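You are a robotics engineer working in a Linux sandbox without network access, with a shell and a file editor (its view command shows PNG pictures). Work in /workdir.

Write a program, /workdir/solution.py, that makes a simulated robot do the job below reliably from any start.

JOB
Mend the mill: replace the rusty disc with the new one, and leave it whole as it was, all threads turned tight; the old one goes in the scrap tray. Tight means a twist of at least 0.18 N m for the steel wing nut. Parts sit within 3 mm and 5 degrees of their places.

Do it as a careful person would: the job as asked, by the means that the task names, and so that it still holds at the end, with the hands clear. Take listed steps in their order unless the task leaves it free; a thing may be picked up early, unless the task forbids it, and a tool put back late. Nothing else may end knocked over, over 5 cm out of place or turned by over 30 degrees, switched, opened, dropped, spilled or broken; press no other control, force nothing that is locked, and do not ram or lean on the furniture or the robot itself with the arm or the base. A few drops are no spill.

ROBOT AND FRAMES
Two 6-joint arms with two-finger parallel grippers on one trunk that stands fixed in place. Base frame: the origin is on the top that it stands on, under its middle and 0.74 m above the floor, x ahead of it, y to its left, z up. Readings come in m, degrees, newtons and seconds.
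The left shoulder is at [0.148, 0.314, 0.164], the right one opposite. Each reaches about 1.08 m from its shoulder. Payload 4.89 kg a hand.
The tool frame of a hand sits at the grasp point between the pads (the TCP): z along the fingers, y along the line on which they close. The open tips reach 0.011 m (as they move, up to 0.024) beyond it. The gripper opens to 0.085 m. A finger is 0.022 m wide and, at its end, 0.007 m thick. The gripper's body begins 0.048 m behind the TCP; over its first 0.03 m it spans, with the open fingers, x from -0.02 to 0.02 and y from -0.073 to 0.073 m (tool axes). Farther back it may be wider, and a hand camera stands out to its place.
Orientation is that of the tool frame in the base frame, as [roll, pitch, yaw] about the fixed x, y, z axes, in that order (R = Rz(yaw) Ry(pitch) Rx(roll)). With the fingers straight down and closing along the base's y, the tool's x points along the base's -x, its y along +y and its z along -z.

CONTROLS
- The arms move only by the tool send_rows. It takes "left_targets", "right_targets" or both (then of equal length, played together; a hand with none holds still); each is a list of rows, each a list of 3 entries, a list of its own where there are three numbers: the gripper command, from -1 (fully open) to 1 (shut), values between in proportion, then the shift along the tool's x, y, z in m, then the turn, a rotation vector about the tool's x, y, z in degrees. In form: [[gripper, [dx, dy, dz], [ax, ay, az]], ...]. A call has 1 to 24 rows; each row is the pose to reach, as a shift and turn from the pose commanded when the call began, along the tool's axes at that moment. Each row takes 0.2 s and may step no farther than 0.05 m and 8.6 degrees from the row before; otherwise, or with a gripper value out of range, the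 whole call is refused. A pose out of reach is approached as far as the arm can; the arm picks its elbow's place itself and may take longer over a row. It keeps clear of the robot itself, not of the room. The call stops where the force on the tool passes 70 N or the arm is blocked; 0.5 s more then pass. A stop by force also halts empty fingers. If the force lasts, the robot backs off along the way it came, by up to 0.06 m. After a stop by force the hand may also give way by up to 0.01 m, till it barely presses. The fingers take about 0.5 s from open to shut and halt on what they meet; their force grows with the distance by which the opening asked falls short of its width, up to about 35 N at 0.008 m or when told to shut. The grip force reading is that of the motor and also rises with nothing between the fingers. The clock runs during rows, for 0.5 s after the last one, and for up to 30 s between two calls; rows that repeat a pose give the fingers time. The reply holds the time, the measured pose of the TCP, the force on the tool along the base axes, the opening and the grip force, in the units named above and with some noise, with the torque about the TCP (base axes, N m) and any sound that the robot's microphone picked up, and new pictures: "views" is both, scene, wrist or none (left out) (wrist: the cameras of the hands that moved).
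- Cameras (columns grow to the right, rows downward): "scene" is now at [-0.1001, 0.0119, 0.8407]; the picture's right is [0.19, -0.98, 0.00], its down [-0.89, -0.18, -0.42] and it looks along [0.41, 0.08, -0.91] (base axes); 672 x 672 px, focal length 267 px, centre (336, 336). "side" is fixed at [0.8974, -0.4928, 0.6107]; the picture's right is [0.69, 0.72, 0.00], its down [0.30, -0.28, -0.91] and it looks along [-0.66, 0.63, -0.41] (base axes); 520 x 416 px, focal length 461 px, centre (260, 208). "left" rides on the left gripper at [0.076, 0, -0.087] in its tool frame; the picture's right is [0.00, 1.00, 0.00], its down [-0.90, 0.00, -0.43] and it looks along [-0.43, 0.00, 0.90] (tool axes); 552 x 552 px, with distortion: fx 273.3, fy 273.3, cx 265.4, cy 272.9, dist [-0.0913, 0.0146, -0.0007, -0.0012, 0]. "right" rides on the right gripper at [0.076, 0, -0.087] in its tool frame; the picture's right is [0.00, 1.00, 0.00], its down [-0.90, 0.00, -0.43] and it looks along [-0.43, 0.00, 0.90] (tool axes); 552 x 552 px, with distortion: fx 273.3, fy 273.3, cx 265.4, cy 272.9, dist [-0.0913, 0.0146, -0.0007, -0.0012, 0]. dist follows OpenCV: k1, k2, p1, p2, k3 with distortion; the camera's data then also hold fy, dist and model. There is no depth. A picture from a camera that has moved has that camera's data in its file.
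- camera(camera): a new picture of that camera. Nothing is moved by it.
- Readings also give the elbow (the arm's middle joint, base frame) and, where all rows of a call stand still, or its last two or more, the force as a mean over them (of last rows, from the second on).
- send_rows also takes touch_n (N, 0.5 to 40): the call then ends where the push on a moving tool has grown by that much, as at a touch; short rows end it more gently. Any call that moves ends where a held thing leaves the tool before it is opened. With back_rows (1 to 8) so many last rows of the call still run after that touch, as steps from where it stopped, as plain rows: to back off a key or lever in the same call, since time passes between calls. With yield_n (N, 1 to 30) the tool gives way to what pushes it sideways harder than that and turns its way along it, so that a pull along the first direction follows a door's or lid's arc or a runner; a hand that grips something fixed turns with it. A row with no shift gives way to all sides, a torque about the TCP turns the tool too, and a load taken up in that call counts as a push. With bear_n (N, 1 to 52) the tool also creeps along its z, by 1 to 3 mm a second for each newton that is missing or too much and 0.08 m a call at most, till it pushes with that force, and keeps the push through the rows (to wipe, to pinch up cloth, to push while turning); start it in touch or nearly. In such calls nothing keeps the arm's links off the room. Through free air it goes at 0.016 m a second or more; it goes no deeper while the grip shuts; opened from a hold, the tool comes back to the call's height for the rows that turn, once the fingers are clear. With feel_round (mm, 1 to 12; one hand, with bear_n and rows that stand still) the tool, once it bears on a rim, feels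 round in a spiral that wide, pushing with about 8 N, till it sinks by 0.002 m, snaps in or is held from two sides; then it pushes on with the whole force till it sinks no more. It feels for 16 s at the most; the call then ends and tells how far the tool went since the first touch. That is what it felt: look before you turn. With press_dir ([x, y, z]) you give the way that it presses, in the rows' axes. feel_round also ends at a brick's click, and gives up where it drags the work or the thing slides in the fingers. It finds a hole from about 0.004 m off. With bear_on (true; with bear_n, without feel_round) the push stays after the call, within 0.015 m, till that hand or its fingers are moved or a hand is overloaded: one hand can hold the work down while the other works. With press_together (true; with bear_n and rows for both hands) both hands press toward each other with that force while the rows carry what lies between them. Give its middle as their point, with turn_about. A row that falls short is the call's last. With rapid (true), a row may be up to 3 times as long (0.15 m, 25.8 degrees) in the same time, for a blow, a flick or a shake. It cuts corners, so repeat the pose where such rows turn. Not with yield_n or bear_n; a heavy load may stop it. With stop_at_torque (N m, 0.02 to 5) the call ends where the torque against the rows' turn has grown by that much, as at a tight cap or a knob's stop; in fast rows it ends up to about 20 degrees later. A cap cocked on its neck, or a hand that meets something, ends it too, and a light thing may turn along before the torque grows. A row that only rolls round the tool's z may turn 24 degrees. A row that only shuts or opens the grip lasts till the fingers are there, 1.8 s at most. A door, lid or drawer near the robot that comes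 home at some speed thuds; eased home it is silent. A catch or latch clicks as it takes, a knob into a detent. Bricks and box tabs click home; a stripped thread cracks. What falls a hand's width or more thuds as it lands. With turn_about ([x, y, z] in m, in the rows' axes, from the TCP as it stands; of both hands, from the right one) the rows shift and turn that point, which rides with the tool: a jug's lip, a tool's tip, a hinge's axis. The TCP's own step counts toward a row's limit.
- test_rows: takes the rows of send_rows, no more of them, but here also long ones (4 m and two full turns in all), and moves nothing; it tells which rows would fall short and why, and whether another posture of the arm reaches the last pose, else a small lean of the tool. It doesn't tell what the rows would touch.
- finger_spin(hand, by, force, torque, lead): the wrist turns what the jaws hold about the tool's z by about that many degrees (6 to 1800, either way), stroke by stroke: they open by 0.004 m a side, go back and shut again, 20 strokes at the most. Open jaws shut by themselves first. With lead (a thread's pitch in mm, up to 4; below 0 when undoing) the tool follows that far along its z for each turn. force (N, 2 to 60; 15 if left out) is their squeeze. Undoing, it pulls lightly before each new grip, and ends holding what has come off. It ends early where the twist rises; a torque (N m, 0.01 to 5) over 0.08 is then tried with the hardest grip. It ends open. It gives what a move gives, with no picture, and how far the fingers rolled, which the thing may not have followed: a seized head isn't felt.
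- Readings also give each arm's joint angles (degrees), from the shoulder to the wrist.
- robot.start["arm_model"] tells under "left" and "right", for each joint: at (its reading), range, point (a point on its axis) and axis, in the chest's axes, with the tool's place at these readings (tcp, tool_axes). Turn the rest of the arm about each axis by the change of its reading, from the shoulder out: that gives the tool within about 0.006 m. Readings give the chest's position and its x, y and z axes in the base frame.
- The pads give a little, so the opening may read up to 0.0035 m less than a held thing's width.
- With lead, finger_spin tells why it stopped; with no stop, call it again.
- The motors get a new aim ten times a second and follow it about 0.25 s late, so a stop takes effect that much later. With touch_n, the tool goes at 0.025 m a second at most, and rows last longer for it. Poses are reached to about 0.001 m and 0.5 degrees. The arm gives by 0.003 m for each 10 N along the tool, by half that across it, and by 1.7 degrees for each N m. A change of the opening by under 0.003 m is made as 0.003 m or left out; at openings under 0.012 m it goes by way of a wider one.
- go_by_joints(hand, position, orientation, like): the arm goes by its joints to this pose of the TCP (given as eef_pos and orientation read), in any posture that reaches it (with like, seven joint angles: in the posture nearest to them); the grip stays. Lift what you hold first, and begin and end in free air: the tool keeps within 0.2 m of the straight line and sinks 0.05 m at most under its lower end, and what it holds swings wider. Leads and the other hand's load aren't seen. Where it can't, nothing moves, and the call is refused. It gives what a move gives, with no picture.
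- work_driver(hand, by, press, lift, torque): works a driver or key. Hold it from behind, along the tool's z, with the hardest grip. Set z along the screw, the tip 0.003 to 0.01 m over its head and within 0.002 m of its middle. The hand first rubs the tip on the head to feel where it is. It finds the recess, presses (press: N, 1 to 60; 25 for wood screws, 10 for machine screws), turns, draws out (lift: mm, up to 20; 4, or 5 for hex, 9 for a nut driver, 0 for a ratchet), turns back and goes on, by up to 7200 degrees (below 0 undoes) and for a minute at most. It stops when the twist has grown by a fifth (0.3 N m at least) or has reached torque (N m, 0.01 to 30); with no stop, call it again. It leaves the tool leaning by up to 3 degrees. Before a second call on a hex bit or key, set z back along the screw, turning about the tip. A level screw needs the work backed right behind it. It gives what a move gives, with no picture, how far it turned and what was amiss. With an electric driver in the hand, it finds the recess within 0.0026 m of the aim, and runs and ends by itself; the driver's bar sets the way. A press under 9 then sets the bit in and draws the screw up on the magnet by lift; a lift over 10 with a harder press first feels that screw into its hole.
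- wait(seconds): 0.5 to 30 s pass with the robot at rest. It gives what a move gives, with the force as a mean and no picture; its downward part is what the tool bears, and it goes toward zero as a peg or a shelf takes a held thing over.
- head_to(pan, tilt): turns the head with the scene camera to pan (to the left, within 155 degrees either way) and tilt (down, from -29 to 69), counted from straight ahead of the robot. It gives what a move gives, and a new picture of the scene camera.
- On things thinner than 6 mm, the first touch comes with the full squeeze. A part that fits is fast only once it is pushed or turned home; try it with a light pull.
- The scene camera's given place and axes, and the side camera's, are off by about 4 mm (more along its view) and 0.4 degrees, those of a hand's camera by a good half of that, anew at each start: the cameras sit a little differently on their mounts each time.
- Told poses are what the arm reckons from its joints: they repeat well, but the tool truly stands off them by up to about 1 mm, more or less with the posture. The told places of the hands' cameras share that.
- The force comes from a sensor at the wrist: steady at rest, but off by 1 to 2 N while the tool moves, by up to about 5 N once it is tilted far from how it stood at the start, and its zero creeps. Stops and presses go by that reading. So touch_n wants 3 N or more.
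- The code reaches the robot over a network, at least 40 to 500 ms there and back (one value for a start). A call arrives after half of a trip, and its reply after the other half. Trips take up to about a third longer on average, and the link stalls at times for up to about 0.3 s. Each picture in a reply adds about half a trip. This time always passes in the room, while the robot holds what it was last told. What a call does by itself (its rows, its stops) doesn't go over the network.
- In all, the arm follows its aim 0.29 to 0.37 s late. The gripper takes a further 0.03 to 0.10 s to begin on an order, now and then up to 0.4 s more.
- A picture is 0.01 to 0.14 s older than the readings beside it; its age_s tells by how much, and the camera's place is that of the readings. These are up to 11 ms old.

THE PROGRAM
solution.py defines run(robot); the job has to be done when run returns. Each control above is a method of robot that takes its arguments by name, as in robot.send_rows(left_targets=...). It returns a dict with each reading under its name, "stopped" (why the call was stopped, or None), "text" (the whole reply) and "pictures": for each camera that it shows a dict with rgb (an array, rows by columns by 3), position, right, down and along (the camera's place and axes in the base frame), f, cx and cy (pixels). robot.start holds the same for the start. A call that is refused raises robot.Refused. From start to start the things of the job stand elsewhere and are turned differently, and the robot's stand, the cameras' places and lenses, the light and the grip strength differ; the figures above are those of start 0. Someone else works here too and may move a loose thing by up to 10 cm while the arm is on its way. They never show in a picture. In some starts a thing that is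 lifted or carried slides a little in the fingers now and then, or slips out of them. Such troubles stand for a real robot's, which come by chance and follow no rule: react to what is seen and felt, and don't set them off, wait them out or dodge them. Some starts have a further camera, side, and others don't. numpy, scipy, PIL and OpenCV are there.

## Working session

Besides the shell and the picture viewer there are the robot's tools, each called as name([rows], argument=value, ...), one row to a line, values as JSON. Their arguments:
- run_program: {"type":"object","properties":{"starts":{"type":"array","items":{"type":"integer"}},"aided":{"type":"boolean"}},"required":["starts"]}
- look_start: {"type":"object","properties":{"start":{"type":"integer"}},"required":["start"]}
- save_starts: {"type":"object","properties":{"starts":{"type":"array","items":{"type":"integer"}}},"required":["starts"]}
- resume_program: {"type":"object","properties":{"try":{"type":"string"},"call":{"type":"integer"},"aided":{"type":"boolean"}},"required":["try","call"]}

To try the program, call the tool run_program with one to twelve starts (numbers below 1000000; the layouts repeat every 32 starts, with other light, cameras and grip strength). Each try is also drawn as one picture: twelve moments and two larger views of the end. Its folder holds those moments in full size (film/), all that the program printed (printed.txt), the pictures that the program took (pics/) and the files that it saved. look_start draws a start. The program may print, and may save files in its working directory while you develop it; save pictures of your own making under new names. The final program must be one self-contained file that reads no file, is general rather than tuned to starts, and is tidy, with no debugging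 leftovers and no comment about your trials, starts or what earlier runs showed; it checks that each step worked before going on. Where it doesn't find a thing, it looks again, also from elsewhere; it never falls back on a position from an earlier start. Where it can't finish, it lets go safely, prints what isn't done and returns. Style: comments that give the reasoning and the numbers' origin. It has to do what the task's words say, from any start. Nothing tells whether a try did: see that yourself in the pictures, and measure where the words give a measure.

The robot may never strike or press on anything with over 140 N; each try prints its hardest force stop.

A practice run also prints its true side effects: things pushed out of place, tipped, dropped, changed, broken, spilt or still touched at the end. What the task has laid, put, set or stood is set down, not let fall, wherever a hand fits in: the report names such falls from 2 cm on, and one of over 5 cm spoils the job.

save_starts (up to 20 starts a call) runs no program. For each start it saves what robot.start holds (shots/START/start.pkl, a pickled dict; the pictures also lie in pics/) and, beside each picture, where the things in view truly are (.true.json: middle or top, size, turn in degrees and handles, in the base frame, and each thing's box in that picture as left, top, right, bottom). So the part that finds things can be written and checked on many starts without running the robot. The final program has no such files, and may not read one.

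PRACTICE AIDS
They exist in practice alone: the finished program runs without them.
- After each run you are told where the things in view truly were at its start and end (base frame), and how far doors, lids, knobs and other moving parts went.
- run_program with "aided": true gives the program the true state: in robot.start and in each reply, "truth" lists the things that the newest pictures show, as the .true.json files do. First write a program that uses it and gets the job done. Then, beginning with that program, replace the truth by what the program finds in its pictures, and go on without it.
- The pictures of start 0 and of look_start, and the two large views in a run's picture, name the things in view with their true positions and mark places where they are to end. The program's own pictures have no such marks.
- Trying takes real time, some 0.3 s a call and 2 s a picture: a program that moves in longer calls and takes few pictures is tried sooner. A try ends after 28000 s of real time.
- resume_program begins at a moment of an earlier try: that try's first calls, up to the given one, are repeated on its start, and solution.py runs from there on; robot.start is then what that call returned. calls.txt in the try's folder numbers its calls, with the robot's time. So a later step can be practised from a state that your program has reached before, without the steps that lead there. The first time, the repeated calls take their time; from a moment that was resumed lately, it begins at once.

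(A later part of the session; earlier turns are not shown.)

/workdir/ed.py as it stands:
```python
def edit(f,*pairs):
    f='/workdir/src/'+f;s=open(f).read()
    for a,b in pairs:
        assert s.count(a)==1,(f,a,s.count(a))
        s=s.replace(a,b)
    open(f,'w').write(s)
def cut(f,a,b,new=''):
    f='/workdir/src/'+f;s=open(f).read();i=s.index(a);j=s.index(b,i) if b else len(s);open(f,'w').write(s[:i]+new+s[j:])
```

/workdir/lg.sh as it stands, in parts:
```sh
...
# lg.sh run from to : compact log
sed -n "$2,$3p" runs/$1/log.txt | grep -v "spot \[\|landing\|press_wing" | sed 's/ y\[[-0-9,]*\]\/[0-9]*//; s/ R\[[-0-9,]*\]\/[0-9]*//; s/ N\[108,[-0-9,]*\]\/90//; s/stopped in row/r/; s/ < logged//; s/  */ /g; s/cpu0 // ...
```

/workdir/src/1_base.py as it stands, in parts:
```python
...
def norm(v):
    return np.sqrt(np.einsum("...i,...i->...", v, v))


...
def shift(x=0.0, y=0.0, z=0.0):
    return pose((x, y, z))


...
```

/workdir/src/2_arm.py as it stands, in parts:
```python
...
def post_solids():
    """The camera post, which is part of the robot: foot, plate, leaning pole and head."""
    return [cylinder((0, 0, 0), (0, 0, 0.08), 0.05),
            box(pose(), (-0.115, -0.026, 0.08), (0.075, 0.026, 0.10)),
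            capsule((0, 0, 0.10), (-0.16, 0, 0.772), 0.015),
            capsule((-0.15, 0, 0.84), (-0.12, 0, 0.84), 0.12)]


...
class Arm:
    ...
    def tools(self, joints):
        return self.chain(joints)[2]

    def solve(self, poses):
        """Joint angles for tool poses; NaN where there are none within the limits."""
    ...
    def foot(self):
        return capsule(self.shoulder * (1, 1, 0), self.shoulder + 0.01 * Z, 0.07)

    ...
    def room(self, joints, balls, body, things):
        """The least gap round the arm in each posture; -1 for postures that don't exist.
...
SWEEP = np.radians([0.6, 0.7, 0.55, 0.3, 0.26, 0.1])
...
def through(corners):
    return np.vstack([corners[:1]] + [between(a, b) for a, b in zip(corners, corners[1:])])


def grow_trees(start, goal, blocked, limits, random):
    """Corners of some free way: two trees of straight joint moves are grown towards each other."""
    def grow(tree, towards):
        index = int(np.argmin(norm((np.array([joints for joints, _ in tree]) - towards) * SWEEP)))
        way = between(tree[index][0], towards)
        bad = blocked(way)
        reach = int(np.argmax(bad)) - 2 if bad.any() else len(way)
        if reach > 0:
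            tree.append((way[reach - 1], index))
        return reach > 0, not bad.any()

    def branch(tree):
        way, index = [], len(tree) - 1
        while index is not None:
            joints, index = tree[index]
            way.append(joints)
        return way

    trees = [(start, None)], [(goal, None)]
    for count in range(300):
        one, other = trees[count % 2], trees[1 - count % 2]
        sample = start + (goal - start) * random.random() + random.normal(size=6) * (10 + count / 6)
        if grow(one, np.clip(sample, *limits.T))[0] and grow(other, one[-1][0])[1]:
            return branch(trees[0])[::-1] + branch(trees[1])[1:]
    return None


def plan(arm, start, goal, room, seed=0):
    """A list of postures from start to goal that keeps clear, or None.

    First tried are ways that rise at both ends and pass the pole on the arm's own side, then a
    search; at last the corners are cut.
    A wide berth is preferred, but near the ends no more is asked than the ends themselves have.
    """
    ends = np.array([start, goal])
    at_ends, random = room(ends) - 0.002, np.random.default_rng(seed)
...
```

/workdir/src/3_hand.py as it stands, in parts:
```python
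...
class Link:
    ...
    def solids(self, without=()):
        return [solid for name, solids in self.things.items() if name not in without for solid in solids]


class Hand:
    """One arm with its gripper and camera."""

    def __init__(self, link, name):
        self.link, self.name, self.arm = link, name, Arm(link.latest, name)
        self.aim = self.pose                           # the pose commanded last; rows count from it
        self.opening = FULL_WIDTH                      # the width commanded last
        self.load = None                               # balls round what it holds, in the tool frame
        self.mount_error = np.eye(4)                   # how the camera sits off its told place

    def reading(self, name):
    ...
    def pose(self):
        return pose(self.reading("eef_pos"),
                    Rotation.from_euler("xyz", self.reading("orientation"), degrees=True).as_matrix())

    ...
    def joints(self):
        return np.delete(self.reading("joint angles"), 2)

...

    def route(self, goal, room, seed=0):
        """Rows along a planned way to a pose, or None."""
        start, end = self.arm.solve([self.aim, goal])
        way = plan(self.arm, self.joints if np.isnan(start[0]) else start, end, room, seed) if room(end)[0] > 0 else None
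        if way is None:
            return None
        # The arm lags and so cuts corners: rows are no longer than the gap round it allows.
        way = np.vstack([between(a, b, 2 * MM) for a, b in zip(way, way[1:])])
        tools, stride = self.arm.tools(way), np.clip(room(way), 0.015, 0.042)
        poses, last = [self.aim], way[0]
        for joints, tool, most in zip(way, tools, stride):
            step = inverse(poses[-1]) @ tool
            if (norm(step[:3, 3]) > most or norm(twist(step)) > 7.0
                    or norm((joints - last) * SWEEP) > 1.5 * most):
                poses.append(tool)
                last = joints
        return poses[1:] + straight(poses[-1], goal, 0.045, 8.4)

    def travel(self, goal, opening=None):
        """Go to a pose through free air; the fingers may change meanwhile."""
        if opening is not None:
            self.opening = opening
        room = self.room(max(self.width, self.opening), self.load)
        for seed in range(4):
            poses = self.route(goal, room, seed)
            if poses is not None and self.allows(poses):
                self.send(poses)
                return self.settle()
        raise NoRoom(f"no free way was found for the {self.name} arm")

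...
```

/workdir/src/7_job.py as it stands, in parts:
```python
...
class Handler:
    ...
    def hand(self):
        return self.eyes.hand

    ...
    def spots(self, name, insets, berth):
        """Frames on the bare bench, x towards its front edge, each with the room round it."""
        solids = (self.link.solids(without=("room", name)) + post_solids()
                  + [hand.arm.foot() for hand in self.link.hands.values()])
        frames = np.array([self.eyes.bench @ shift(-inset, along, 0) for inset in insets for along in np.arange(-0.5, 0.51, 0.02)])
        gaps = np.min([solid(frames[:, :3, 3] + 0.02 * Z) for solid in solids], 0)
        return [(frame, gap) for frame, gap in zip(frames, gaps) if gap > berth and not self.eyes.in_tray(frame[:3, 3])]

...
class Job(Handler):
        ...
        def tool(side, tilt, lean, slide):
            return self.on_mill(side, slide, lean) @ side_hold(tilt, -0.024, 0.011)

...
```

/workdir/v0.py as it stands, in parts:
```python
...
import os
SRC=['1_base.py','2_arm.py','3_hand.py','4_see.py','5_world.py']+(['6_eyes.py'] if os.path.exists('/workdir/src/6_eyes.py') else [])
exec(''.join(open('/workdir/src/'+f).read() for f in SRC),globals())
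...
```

View /tmp/s.png

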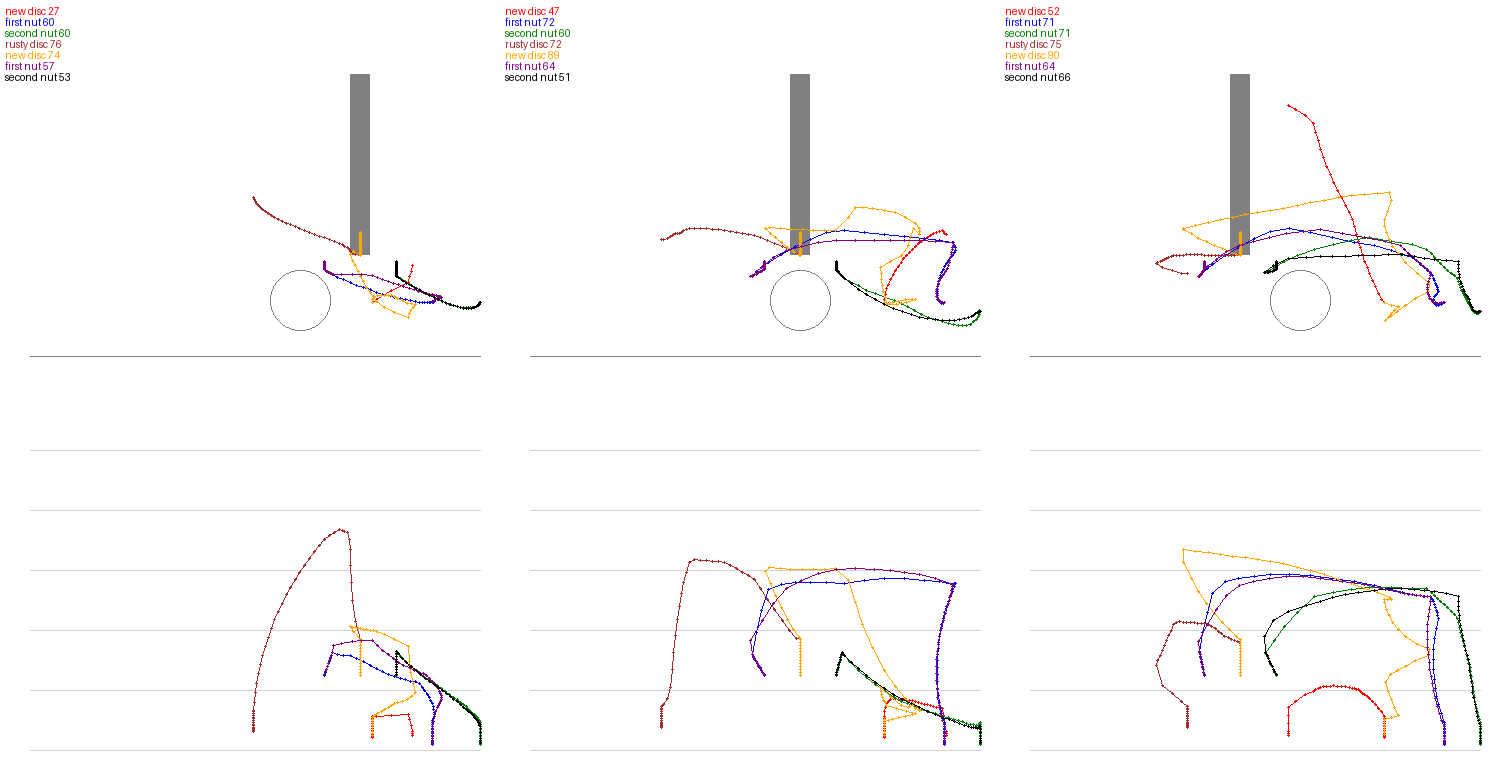

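```bash
cd /workdir && for s in 1 3 8 11 13 17; do echo "== $s"; grep -n -B1 -A1 "left the tool\|slipped" runs/034_start$s/log.txt | grep -v "^--" | sed 's/ y\[[-0-9,]*\]\/[0-9]*//; s/  */ /g; s/ < logged//; s/stopped in row/r/' | cut -c1-230 | head -24; done
```

```text
== 1
61- clasp ['new disc'] -> None #292 547.8 cpu0 w 25.8 N[-2,-121,21]/0 n[0,-301,10]/0 n[-3,-221,10]/0 R[95,231,25]/0
62: #294 550.8 r 2: the held thing left the tool [ -13.6 -119.8 59.3] [2.8, 1.2, 0.3] 0.0
63:FAIL Trouble('a part slipped out of the fingers') #294 550.8 send < line < move < put_on < fit_disc N[-2,-120,21]/0 n[0,-301,10]/0 n[-3,-221,10]/0 R[95,231,25]/0
64- find new disc <[ -2.9 -119.6 0. ] up1.00 y0> err [-0.9 0.4 0.1] views 1 proof 0.60 #299 558.5
== 3
66- clasp ['first nut'] -> None #283 562.9 cpu0 w 4.0 N[108,100,124]/90 n[-18,-281,10]/0 n[-3,-222,10]/0 R[42,191,25]/0
67: #287 571.0 r 19: the held thing left the tool ['heard: thud'] [ 65.2 -202.2 202.4] [-3.0, -1.3, 1.5] 0.0
68:FAIL Trouble('a part slipped out of the fingers') #287 571.0 send < travel < put_on < fit_nut N[108,100,124]/90 n[-18,-281,10]/0 n[-3,-242,6]/117 R[42,191,25]/0
69- spot ['first nut'] -> (0.217,<[ 8.4 -245.2 7.3] up0.00 y-108>) #291 573.5 cpu1
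== 8
15- clasp ['new disc'] -> None #77 119.8 cpu0 w 26.0 N[264,-274,21]/0 n[66,-160,125]/90 n[66,-40,125]/90 R[108,-100,124]/90
16: #81 126.7 r 8: the held thing left the tool [ 363.3 -251.6 186.8] [1.4, -0.1, 0.1] 0.0
17:FAIL Trouble('a part slipped out of the fingers') #81 126.7 send < travel < set_down < transfer < ready < <lambda> N[361,-256,21]/0 n[66,-160,125]/90 n[66,-40,125]/90 R[108,-100,124]/90
18- spot ['new disc'] -> (0.534,<[ 361.1 -256.4 0. ] up1.00 y4>) #85 132.5 cpu1
22- clasp ['new disc'] -> None #103 158.4 cpu0 w 27.6 N[361,-256,21]/0 n[66,-160,125]/90 n[66,-40,125]/90 R[108,-100,124]/90
23: #107 166.4 r 11: the held thing left the tool ['heard: thud'] [ 271.7 -183.4 348.9] [2.0, -0.5, 0.2] 0.0
24:FAIL Trouble('a part slipped out of the fingers') #107 166.4 send < travel < set_down < transfer < ready < <lambda> N[334,-185,21]/0 n[66,-160,125]/90 n[66,-40,125]/90 R[108,-100,124]/90
25- spot ['new disc'] -> (0.642,<[ 334.3 -184.7 0. ] up1.00 y-2>) #111 170.3 cpu1
29- clasp ['new disc'] -> None #126 192.9 cpu0 w 26.0 N[334,-185,21]/0 n[66,-160,125]/90 n[66,-40,125]/90 R[108,-100,124]/90
30: #128 195.9 r 3: the held thing left the tool [ 333.3 -184.3 90.7] [0.4, 0.2, -0.8] 0.0
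31:FAIL Trouble('a part slipped out of the fingers') #128 195.9 send < line < transfer < ready < <lambda> N[335,-186,21]/0 n[66,-160,125]/90 n[66,-40,125]/90 R[108,-100,124]/90
32- spot ['new disc'] -> (0.599,<[ 335.8 -185. 0. ] up1.00 y-1>) #132 198.9 cpu1
45- clasp ['first nut'] -> None #193 331.2 cpu0 w 3.6 N[-3,-139,21]/0 n[66,-160,125]/90 n[60,-40,125]/90 R[108,-100,124]/90
46: #197 338.9 r 10: the held thing left the tool ['heard: thud'] [ -11.4 -143.5 135.9] [1.3, 0.3, 0.2] 0.0
47:FAIL Trouble('a part slipped out of the fingers') #197 338.9 send < travel < set_down < take_off < remove_nut < undo_nut N[-3,-139,21]/0 n[66,-160,125]/90 n[41,-197,7]/90 R[108,-100,124]/90
48- spot ['first nut'] -> (0.423,<[ 49.6 -190.9 7.3] up0.00 y-58>) #201 341.6 cpu2
188- clasp ['second nut'] -> None #980 1966.7 cpu0 w 4.0 N[108,-100,124]/90 n[-1,-300,10]/1 n[66,-40,125]/90 R[75,158,25]/0
189: #984 1975.1 r 22: the held thing left the tool [ -1.2 -198.3 122.7] [1.1, -0.4, -1.1] 0.0
190:FAIL Trouble('a part slipped out of the fingers') #984 1975.1 send < travel < put_on < fit_nut N[108,-100,124]/90 n[1,-237,6]/117 n[66,-40,125]/90 R[75,158,25]/0
191- spot ['second nut'] -> (0.152,<[ 145.2 -151. 7.3] up0.00 y165>) #988 1979.2 cpu1
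206- clasp ['second nut'] -> None #1074 2113.9 cpu0 w 4.0 N[108,-100,124]/90 n[-5,-285,10]/1 n[66,-40,125]/90 R[75,158,25]/0
207: #1078 2119.0 r 6: the held thing left the tool [ -16.3 -175.1 64.1] [1.4, 0.0, -0.4] 0.0
208:FAIL Trouble('a part slipped out of the fingers') #1078 2119.0 send < travel < set_down < transfer < ready < put_on < fit_nut N[108,-100,124]/90 n[-44,-180,6]/117 n[66,-40,125]/90 R[75,158,25]/0
209- spot ['second nut'] -> (0.0806,<[ -30.2 -178.1 7.3] up0.00 y-117>) #1083 2127.4 cpu1
== 11
33- clasp ['second nut'] -> None #177 329.5 cpu0 w 3.9 N[35,-157,21]/0 n[60,-60,125]/90 n[-1,-220,10]/0 R[108,0,124]/90
34: #182 341.0 r 4: the held thing left the tool [ -12. -300.9 61.9] [1.1, 0.2, 0.4] 0.0
35:FAIL Trouble('a part slipped out of the fingers') #182 341.0 send < travel < set_down < take_off < remove_nut < undo_nut N[35,-157,21]/0 n[-4,-301,10]/0 n[-1,-220,10]/0 R[108,0,124]/90
36- spot ['second nut'] -> (0.15,<[ -3. -300.9 0. ] up1.00 y-4>) #186 344.5 cpu1
76- clasp ['first nut'] -> None #361 606.1 cpu0 w 3.9 N[108,0,124]/90 n[-4,-301,10]/0 n[-1,-219,10]/0 R[128,233,25]/0
77: #363 608.7 r 2: the held thing left the tool [ -8.4 -219.8 56.4] [1.3, -0.3, 0.2] 0.0
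78:FAIL Trouble('a part slipped out of the fingers') #363 608.7 send < line < move < put_on < fit_nut N[108,0,124]/90 n[-4,-301,10]/0 n[3,-221,10]/0 R[128,233,25]/0
79- spot ['first nut'] -> (0.299,<[ 2.8 -220.2 0. ] up1.00 y5>) #367 613.4 cpu1
81- clasp ['first nut'] -> None #382 634.4 cpu0 w 3.9 N[108,0,124]/90 n[-4,-301,10]/0 n[3,-220,10]/0 R[128,233,25]/0
82: #386 639.8 r 10: the held thing left the tool [ 21.6 -204.4 157.8] [1.3, -0.6, 0.5] 0.0
83:FAIL Trouble('a part slipped out of the fingers') #386 639.8 send < travel < put_on < fit_nut N[108,0,124]/90 n[-4,-301,10]/0 n[47,-209,10]/0 R[128,233,25]/0
84- spot ['first nut'] -> (0.2,<[ 47. -209.3 0. ] up1.00 y46>) #390 642.9 cpu1
== 13
27- clasp ['first nut'] -> None #113 207.9 cpu0 w 4.0 N[-5,-121,21]/0 n[66,40,125]/90 n[59,160,125]/90 R[108,100,124]/90
28: #118 222.1 r 16: the held thing left the tool [ -12.9 -219.9 60.3] [-1.3, 1.0, -0.4] 0.0
29:FAIL Trouble('a part slipped out of the fingers') #118 222.1 send < travel < set_down < take_off < remove_nut < undo_nut N[-5,-121,21]/0 n[66,40,125]/90 n[-5,-217,10]/0 R[108,100,124]/90
30- spot ['first nut'] -> (0.329,<[ -4.9 -217.8 0. ] up1.00 y174>) #122 226.7 cpu1
110- clasp ['second nut'] -> None #538 1157.9 cpu0 w 3.5 N[108,100,124]/90 n[-4,-120,10]/1 n[66,160,125]/90 R[48,236,25]/0
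111: #539 1159.3 r 3: the held thing left the tool [ -21.6 -119.6 35.9] [-1.7, 1.4, -0.8] 0.0
112:FAIL Trouble('a part slipped out of the fingers') #539 1159.3 send < line < move < pick_up < put_on < fit_nut N[108,100,124]/90 n[-5,-120,10]/0 n[66,160,125]/90 R[48,236,25]/0
113- find second nut <[ -4.5 -119.6 0. ] up1.00 y0> err [0.5 0.4 0. ] views 1 proof 0.24 #544 1168.2
== 17
```

```bash
cd /workdir && python3 - <<'E'
from ed import *
cut('2_arm.py','def plan(arm',None,'''def plan(arm, start, goal, room, seed=0, toll=None):
    """A list of postures from start to goal that keeps clear, or None.

    First tried are ways that rise at both ends and pass the pole on the arm's own side, then a
    search; at last the corners are cut. With a toll (a weight for each place of the TCP) the way
    is also bent towards where that is low. A wide berth is preferred, but near the ends no more
    is asked than the ends themselves have.
    """
    ends = np.array([start, goal])
    at_ends, random = room(ends) - 0.002, np.random.default_rng(seed)

    def blocked(way):
        near = at_ends + 0.15 * np.maximum(norm((way[:, None] - ends) * SWEEP) - 0.04, 0)
        return room(way) < np.minimum(berth, near.min(1))

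    def length(way, weighted=False):
        steps = norm(np.diff(way, axis=0) * SWEEP)
        return (steps * (toll(arm.tools((way[1:] + way[:-1]) / 2)[:, :3, 3]) if weighted else 1)).sum()

    def leave(tool, height, aside):
        """Postures that take the tool up, before the pole, and over to the arm's own side of it."""
        side, poses = np.sign(arm.shoulder[1]), [shift(z=max(height - tool[2, 3], 0.01)) @ tool]
        if aside and side * tool[1, 3] < 0.05:
            poses.append(shift(x=max(0.1 - tool[0, 3], 0)) @ poses[-1])
            poses.append(shift(y=side * 0.08 - tool[1, 3]) @ poses[-1])
        if aside and side * tool[1, 3] < aside:
            poses.append(shift(y=side * aside - poses[-1][1, 3]) @ poses[-1])
        return [joints for joints in arm.solve(poses) if not np.isnan(joints[0])]

    def improved(way, rounds, bend):
        for _ in range(rounds):
            i, j = np.sort(random.choice(len(way), 2, replace=False))
            corners = way[[i, j]]
            if bend:
                middle = arm.tools((way[(i + j) // 2] + corners.mean(0)) / 2)[0]
                middle = arm.solve(pose((random.normal(size=3) - Z) * 0.12 * length(corners)) @ middle)[0]
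                corners = corners if np.isnan(middle[0]) else np.insert(corners, 1, middle, 0)
            cut = through(corners)
            if length(cut, bend) < 0.98 * length(way[i:j + 1], bend) and not blocked(cut).any():
                way = np.vstack([way[:i], cut, way[j + 1:]])
        return way

    first, last = arm.tools(ends)
    plain = [ends] + [[start, *leave(first, *how), *leave(last, *how)[::-1], goal]
                      for how in product((0.12, 0.2, 0.28, 0.36, 0.45), (0, 0.14, 0.24))]
    found = []
    for berth, search in ((0.03, seed), (0.018, seed), (0.018, True), (0.008, seed), (0.008, True))[bool(toll):]:
        if search:
            corners = grow_trees(start, goal, blocked, arm.limits, random)
        else:
            corners = next((way for way in plain
                            if not any(blocked(through(way)[::step]).any() for step in (6, 1))), None)
        if corners is None:
            continue
        way = improved(through(corners), 60 * (len(corners) > 2), False)
        way = improved(way, 200, True) if toll else way
        found.append((length(way) - 10 * berth, way))
        if length(way) < 1.6 * length(ends) + 0.6:
            break
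    return min(found, key=lambda entry: entry[0])[1] if found else None

''')
edit('3_hand.py',("""    def route(self, goal, room, seed=0):
        \"\"\"Rows along a planned way to a pose, or None.\"\"\"
        start, end = self.arm.solve([self.aim, goal])
        way = plan(self.arm, self.joints if np.isnan(start[0]) else start, end, room, seed) if room(end)[0] > 0 else None
""","""    def route(self, goal, room, *how):
        \"\"\"Rows along a planned way to a pose, or None.\"\"\"
        start, end = self.arm.solve([self.aim, goal])
        way = plan(self.arm, self.joints if np.isnan(start[0]) else start, end, room, *how) if room(end)[0] > 0 else None
"""),("""            poses = self.route(goal, room, seed)
""","""            poses = self.route(goal, room, seed, None if self.load is None else self.link.peril)
"""),("""        return [solid for name, solids in self.things.items() if name not in without for solid in solids]
""","""        return [solid for name, solids in self.things.items() if name not in without for solid in solids]

    def elbow_room(self, points, without=()):
        \"\"\"How far the places on the bench below some points are from all that stands on it.\"\"\"
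        solids = self.solids(("room", *without)) + post_solids() + [hand.arm.foot() for hand in self.hands.values()]
        return np.min([solid(points * (1, 1, 0) + 0.02 * Z) for solid in solids], 0)

    def peril(self, points):
        \"\"\"How bad it is to carry a part at some points: if it slips, it skips by a third of its fall.\"\"\"
        height = np.maximum(points[:, 2], 0.02)
        free = np.minimum(self.elbow_room(points) - 0.04, -self.over_bench(points) - 0.01)
        return 1 + 25 * height + 5 * np.exp(-np.maximum(free, 0) / (0.3 * height))
"""))
edit('7_job.py',("""        solids = (self.link.solids(without=("room", name)) + post_solids()
                  + [hand.arm.foot() for hand in self.link.hands.values()])
""",""),("""        gaps = np.min([solid(frames[:, :3, 3] + 0.02 * Z) for solid in solids], 0)
""","""        gaps = self.link.elbow_room(frames[:, :3, 3], [name])
"""))
E
cat >> cy.py <<'E'
E
sed -i 's/^ns=list/_p=m.plan;TT=[]\ndef pl(*a):\n    t=time.time();r=_p(*a)\n    if len(a)>5 and a[5]: TT.append(round(time.time()-t,1))\n    return r\nimport h;h.plan=pl\nns=list/' cy.py; echo 'print(TT)' >> cy.py;  python3 cy.py 2 1 3 2>&1 | tail -3
```

```text
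[0.3, 0.6, 0.5, 0.9, 1.7, 0.8, 0.5, 0.4, 1.2, 0.6, 1.3, 2.3, 1.3, 0.4, 0.8, 1.2, 1.8, 1.2, 5.2, 1.9, 1.9]
```

View /tmp/s.png

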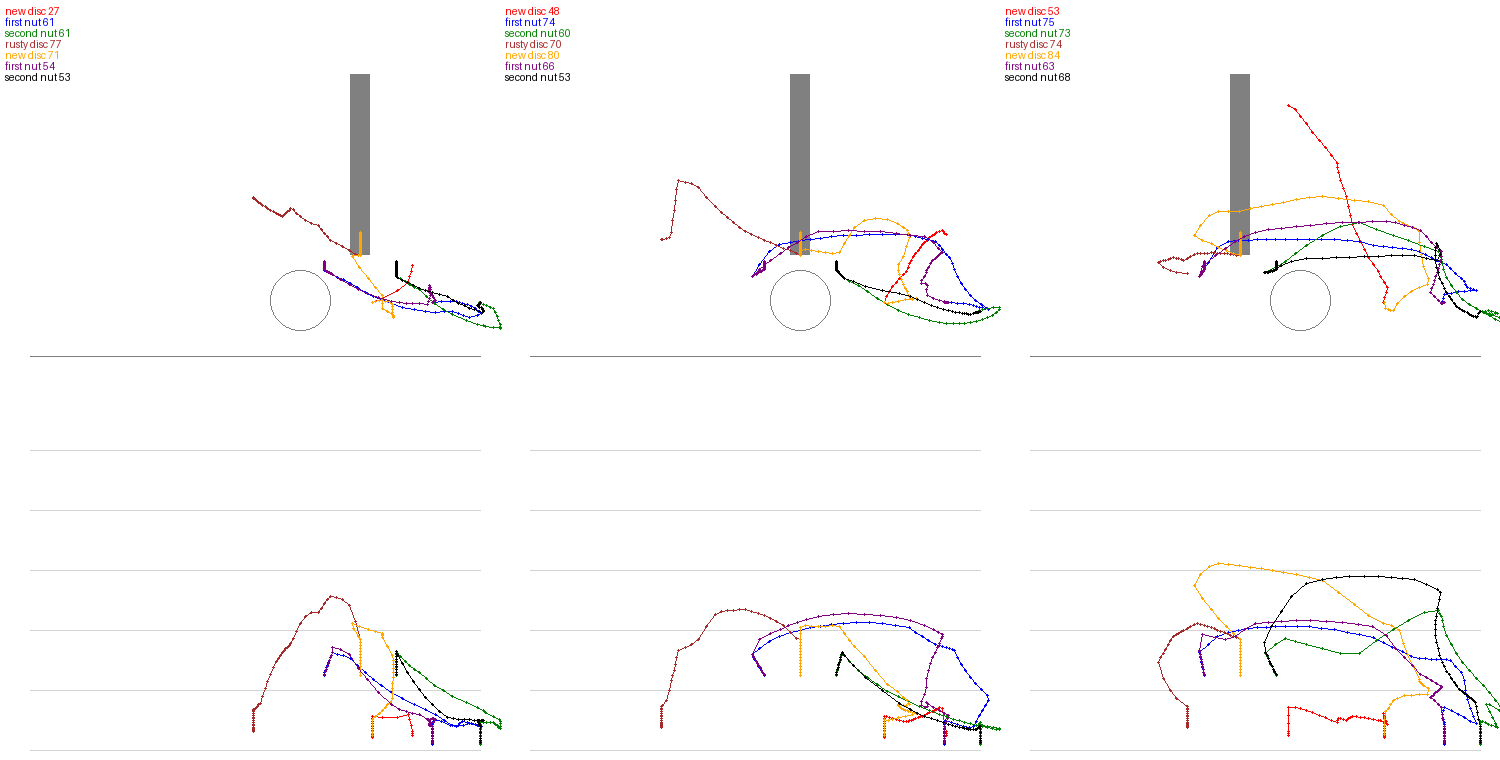

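```bash
cd /workdir && python3 - <<'E'
from ed import *
edit('2_arm.py',("""        steps = norm(np.diff(way, axis=0) * SWEEP)
        return (steps * (toll(arm.tools((way[1:] + way[:-1]) / 2)[:, :3, 3]) if weighted else 1)).sum()
""","""        steps = norm(np.diff(way, axis=0) * SWEEP)
        if weighted:
            places = arm.tools(way)[:, :3, 3]
            steps = (steps / 2 + norm(np.diff(places, axis=0))) * toll((places[1:] + places[:-1]) / 2)
        return steps.sum()
"""),("""    first, last = arm.tools(ends)
    plain = [ends] + [[start, *leave(first, *how), *leave(last, *how)[::-1], goal]
                      for how in product((0.12, 0.2, 0.28, 0.36, 0.45), (0, 0.14, 0.24))]
""","""    ups, downs = ([leave(tool, *how) for how in product((0.12, 0.2, 0.28, 0.36, 0.45), (0, 0.14, 0.24))]
                  for tool in arm.tools(ends))
    pairs = [*zip(ups, downs), *product(ups, [downs[0], []]), *product([ups[0], []], downs)] if toll else zip(ups, downs)
    plain = [through(ends)] + [through([start, *up, *down[::-1], goal]) for up, down in pairs]
    if toll:
        plain.sort(key=lambda way: length(way[::4], True))
"""),("""        if search:
            corners = grow_trees(start, goal, blocked, arm.limits, random)
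        else:
            corners = next((way for way in plain
                            if not any(blocked(through(way)[::step]).any() for step in (6, 1))), None)
        if corners is None:
            continue
        way = improved(through(corners), 60 * (len(corners) > 2), False)
        way = improved(way, 200, True) if toll else way
""","""        if search:
            way = grow_trees(start, goal, blocked, arm.limits, random)
        else:
            way = next((way for way in plain if not any(blocked(way[::step]).any() for step in (6, 1))), None)
        if way is None:
            continue
        way = improved(way, 200, True) if toll else improved(way, 60, False)
"""),("            return branch(trees[0])[::-1] + branch(trees[1])[1:]","            return through(branch(trees[0])[::-1] + branch(trees[1])[1:])"),
('"""Corners of some free way:','"""Some free way:'),
("""            if bend:
""","""            if bend and random.random() < 0.8:
"""))
E
python3 cy.py 19 1 3 2>&1 | tail -3
```

```text
[0.5, 1.5, 1.2, 1.9, 4.4, 1.9, 1.1, 0.9, 1.6, 0.6, 1.6, 3.5, 1.9, 0.6, 0.9, 1.6, 1.5, 1.5, 8.6, 1.8, 1.7]
```

View /tmp/s.png

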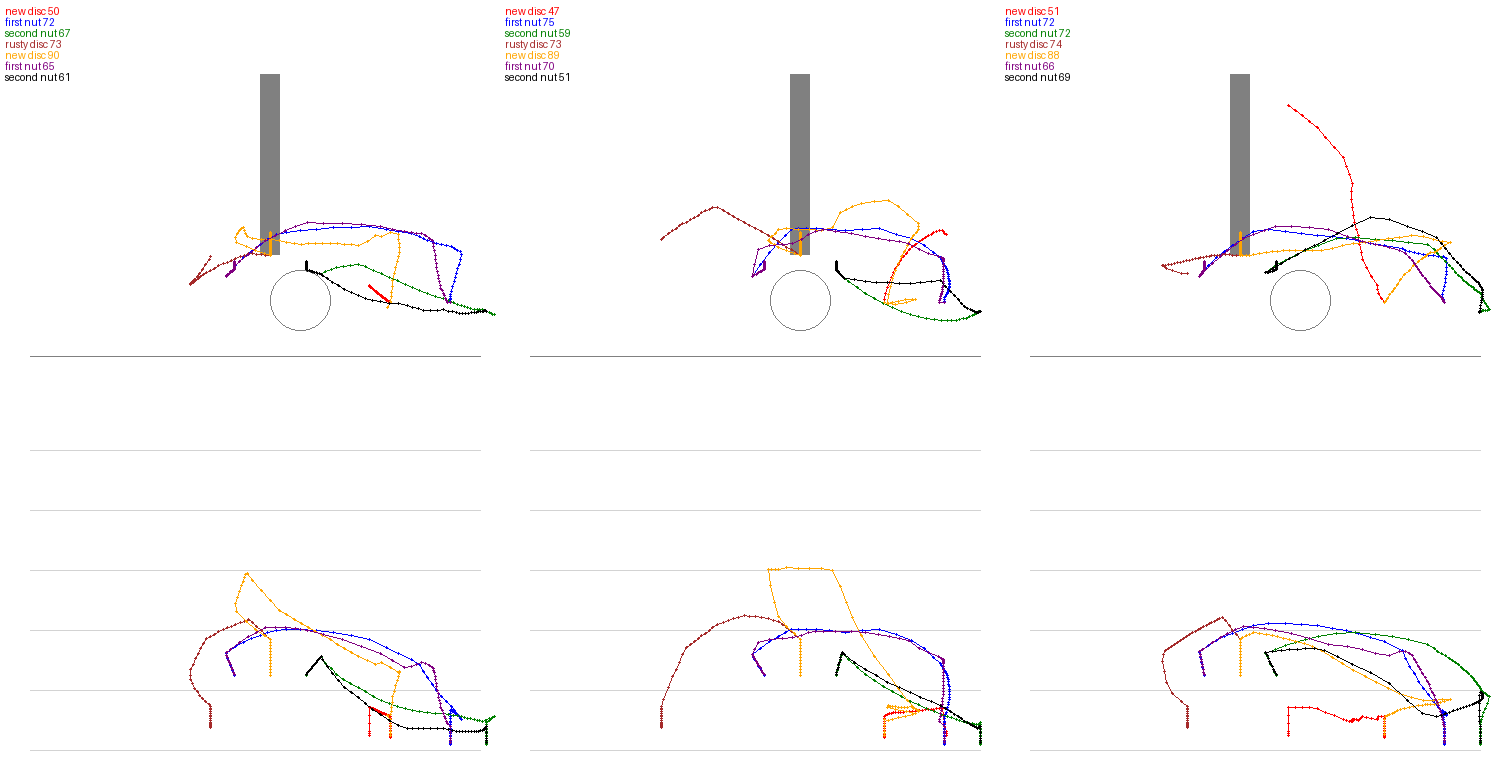

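```bash
cd /workdir && python3 - <<'E'
from ed import *
edit('2_arm.py',("""        way = improved(way, 200, True) if toll else improved(way, 60, False)
        found.append((length(way) - 10 * berth, way))
        if length(way) < 1.6 * length(ends) + 0.6:
            break
    return min(found, key=lambda entry: entry[0])[1] if found else None
""","""        way = improved(way, 60 * (length(way) > 1.01 * length(ends)), False)
        found.append((way, berth))
        if length(way) < 1.6 * length(ends) + 0.6:
            break
    if not found:
        return None
    way, berth = min(found, key=lambda entry: length(entry[0]) - 10 * entry[1])
    return improved(way, 200, True) if toll else way
"""))
E
python3 cy.py 19 1 3 2>&1 | tail -3
```

```text
[0.5, 1.8, 1.4, 1.8, 4.3, 2.0, 1.2, 0.8, 1.8, 0.5, 1.6, 3.5, 1.8, 0.6, 0.9, 1.7, 1.6, 1.6, 7.9, 1.9, 1.9]
```

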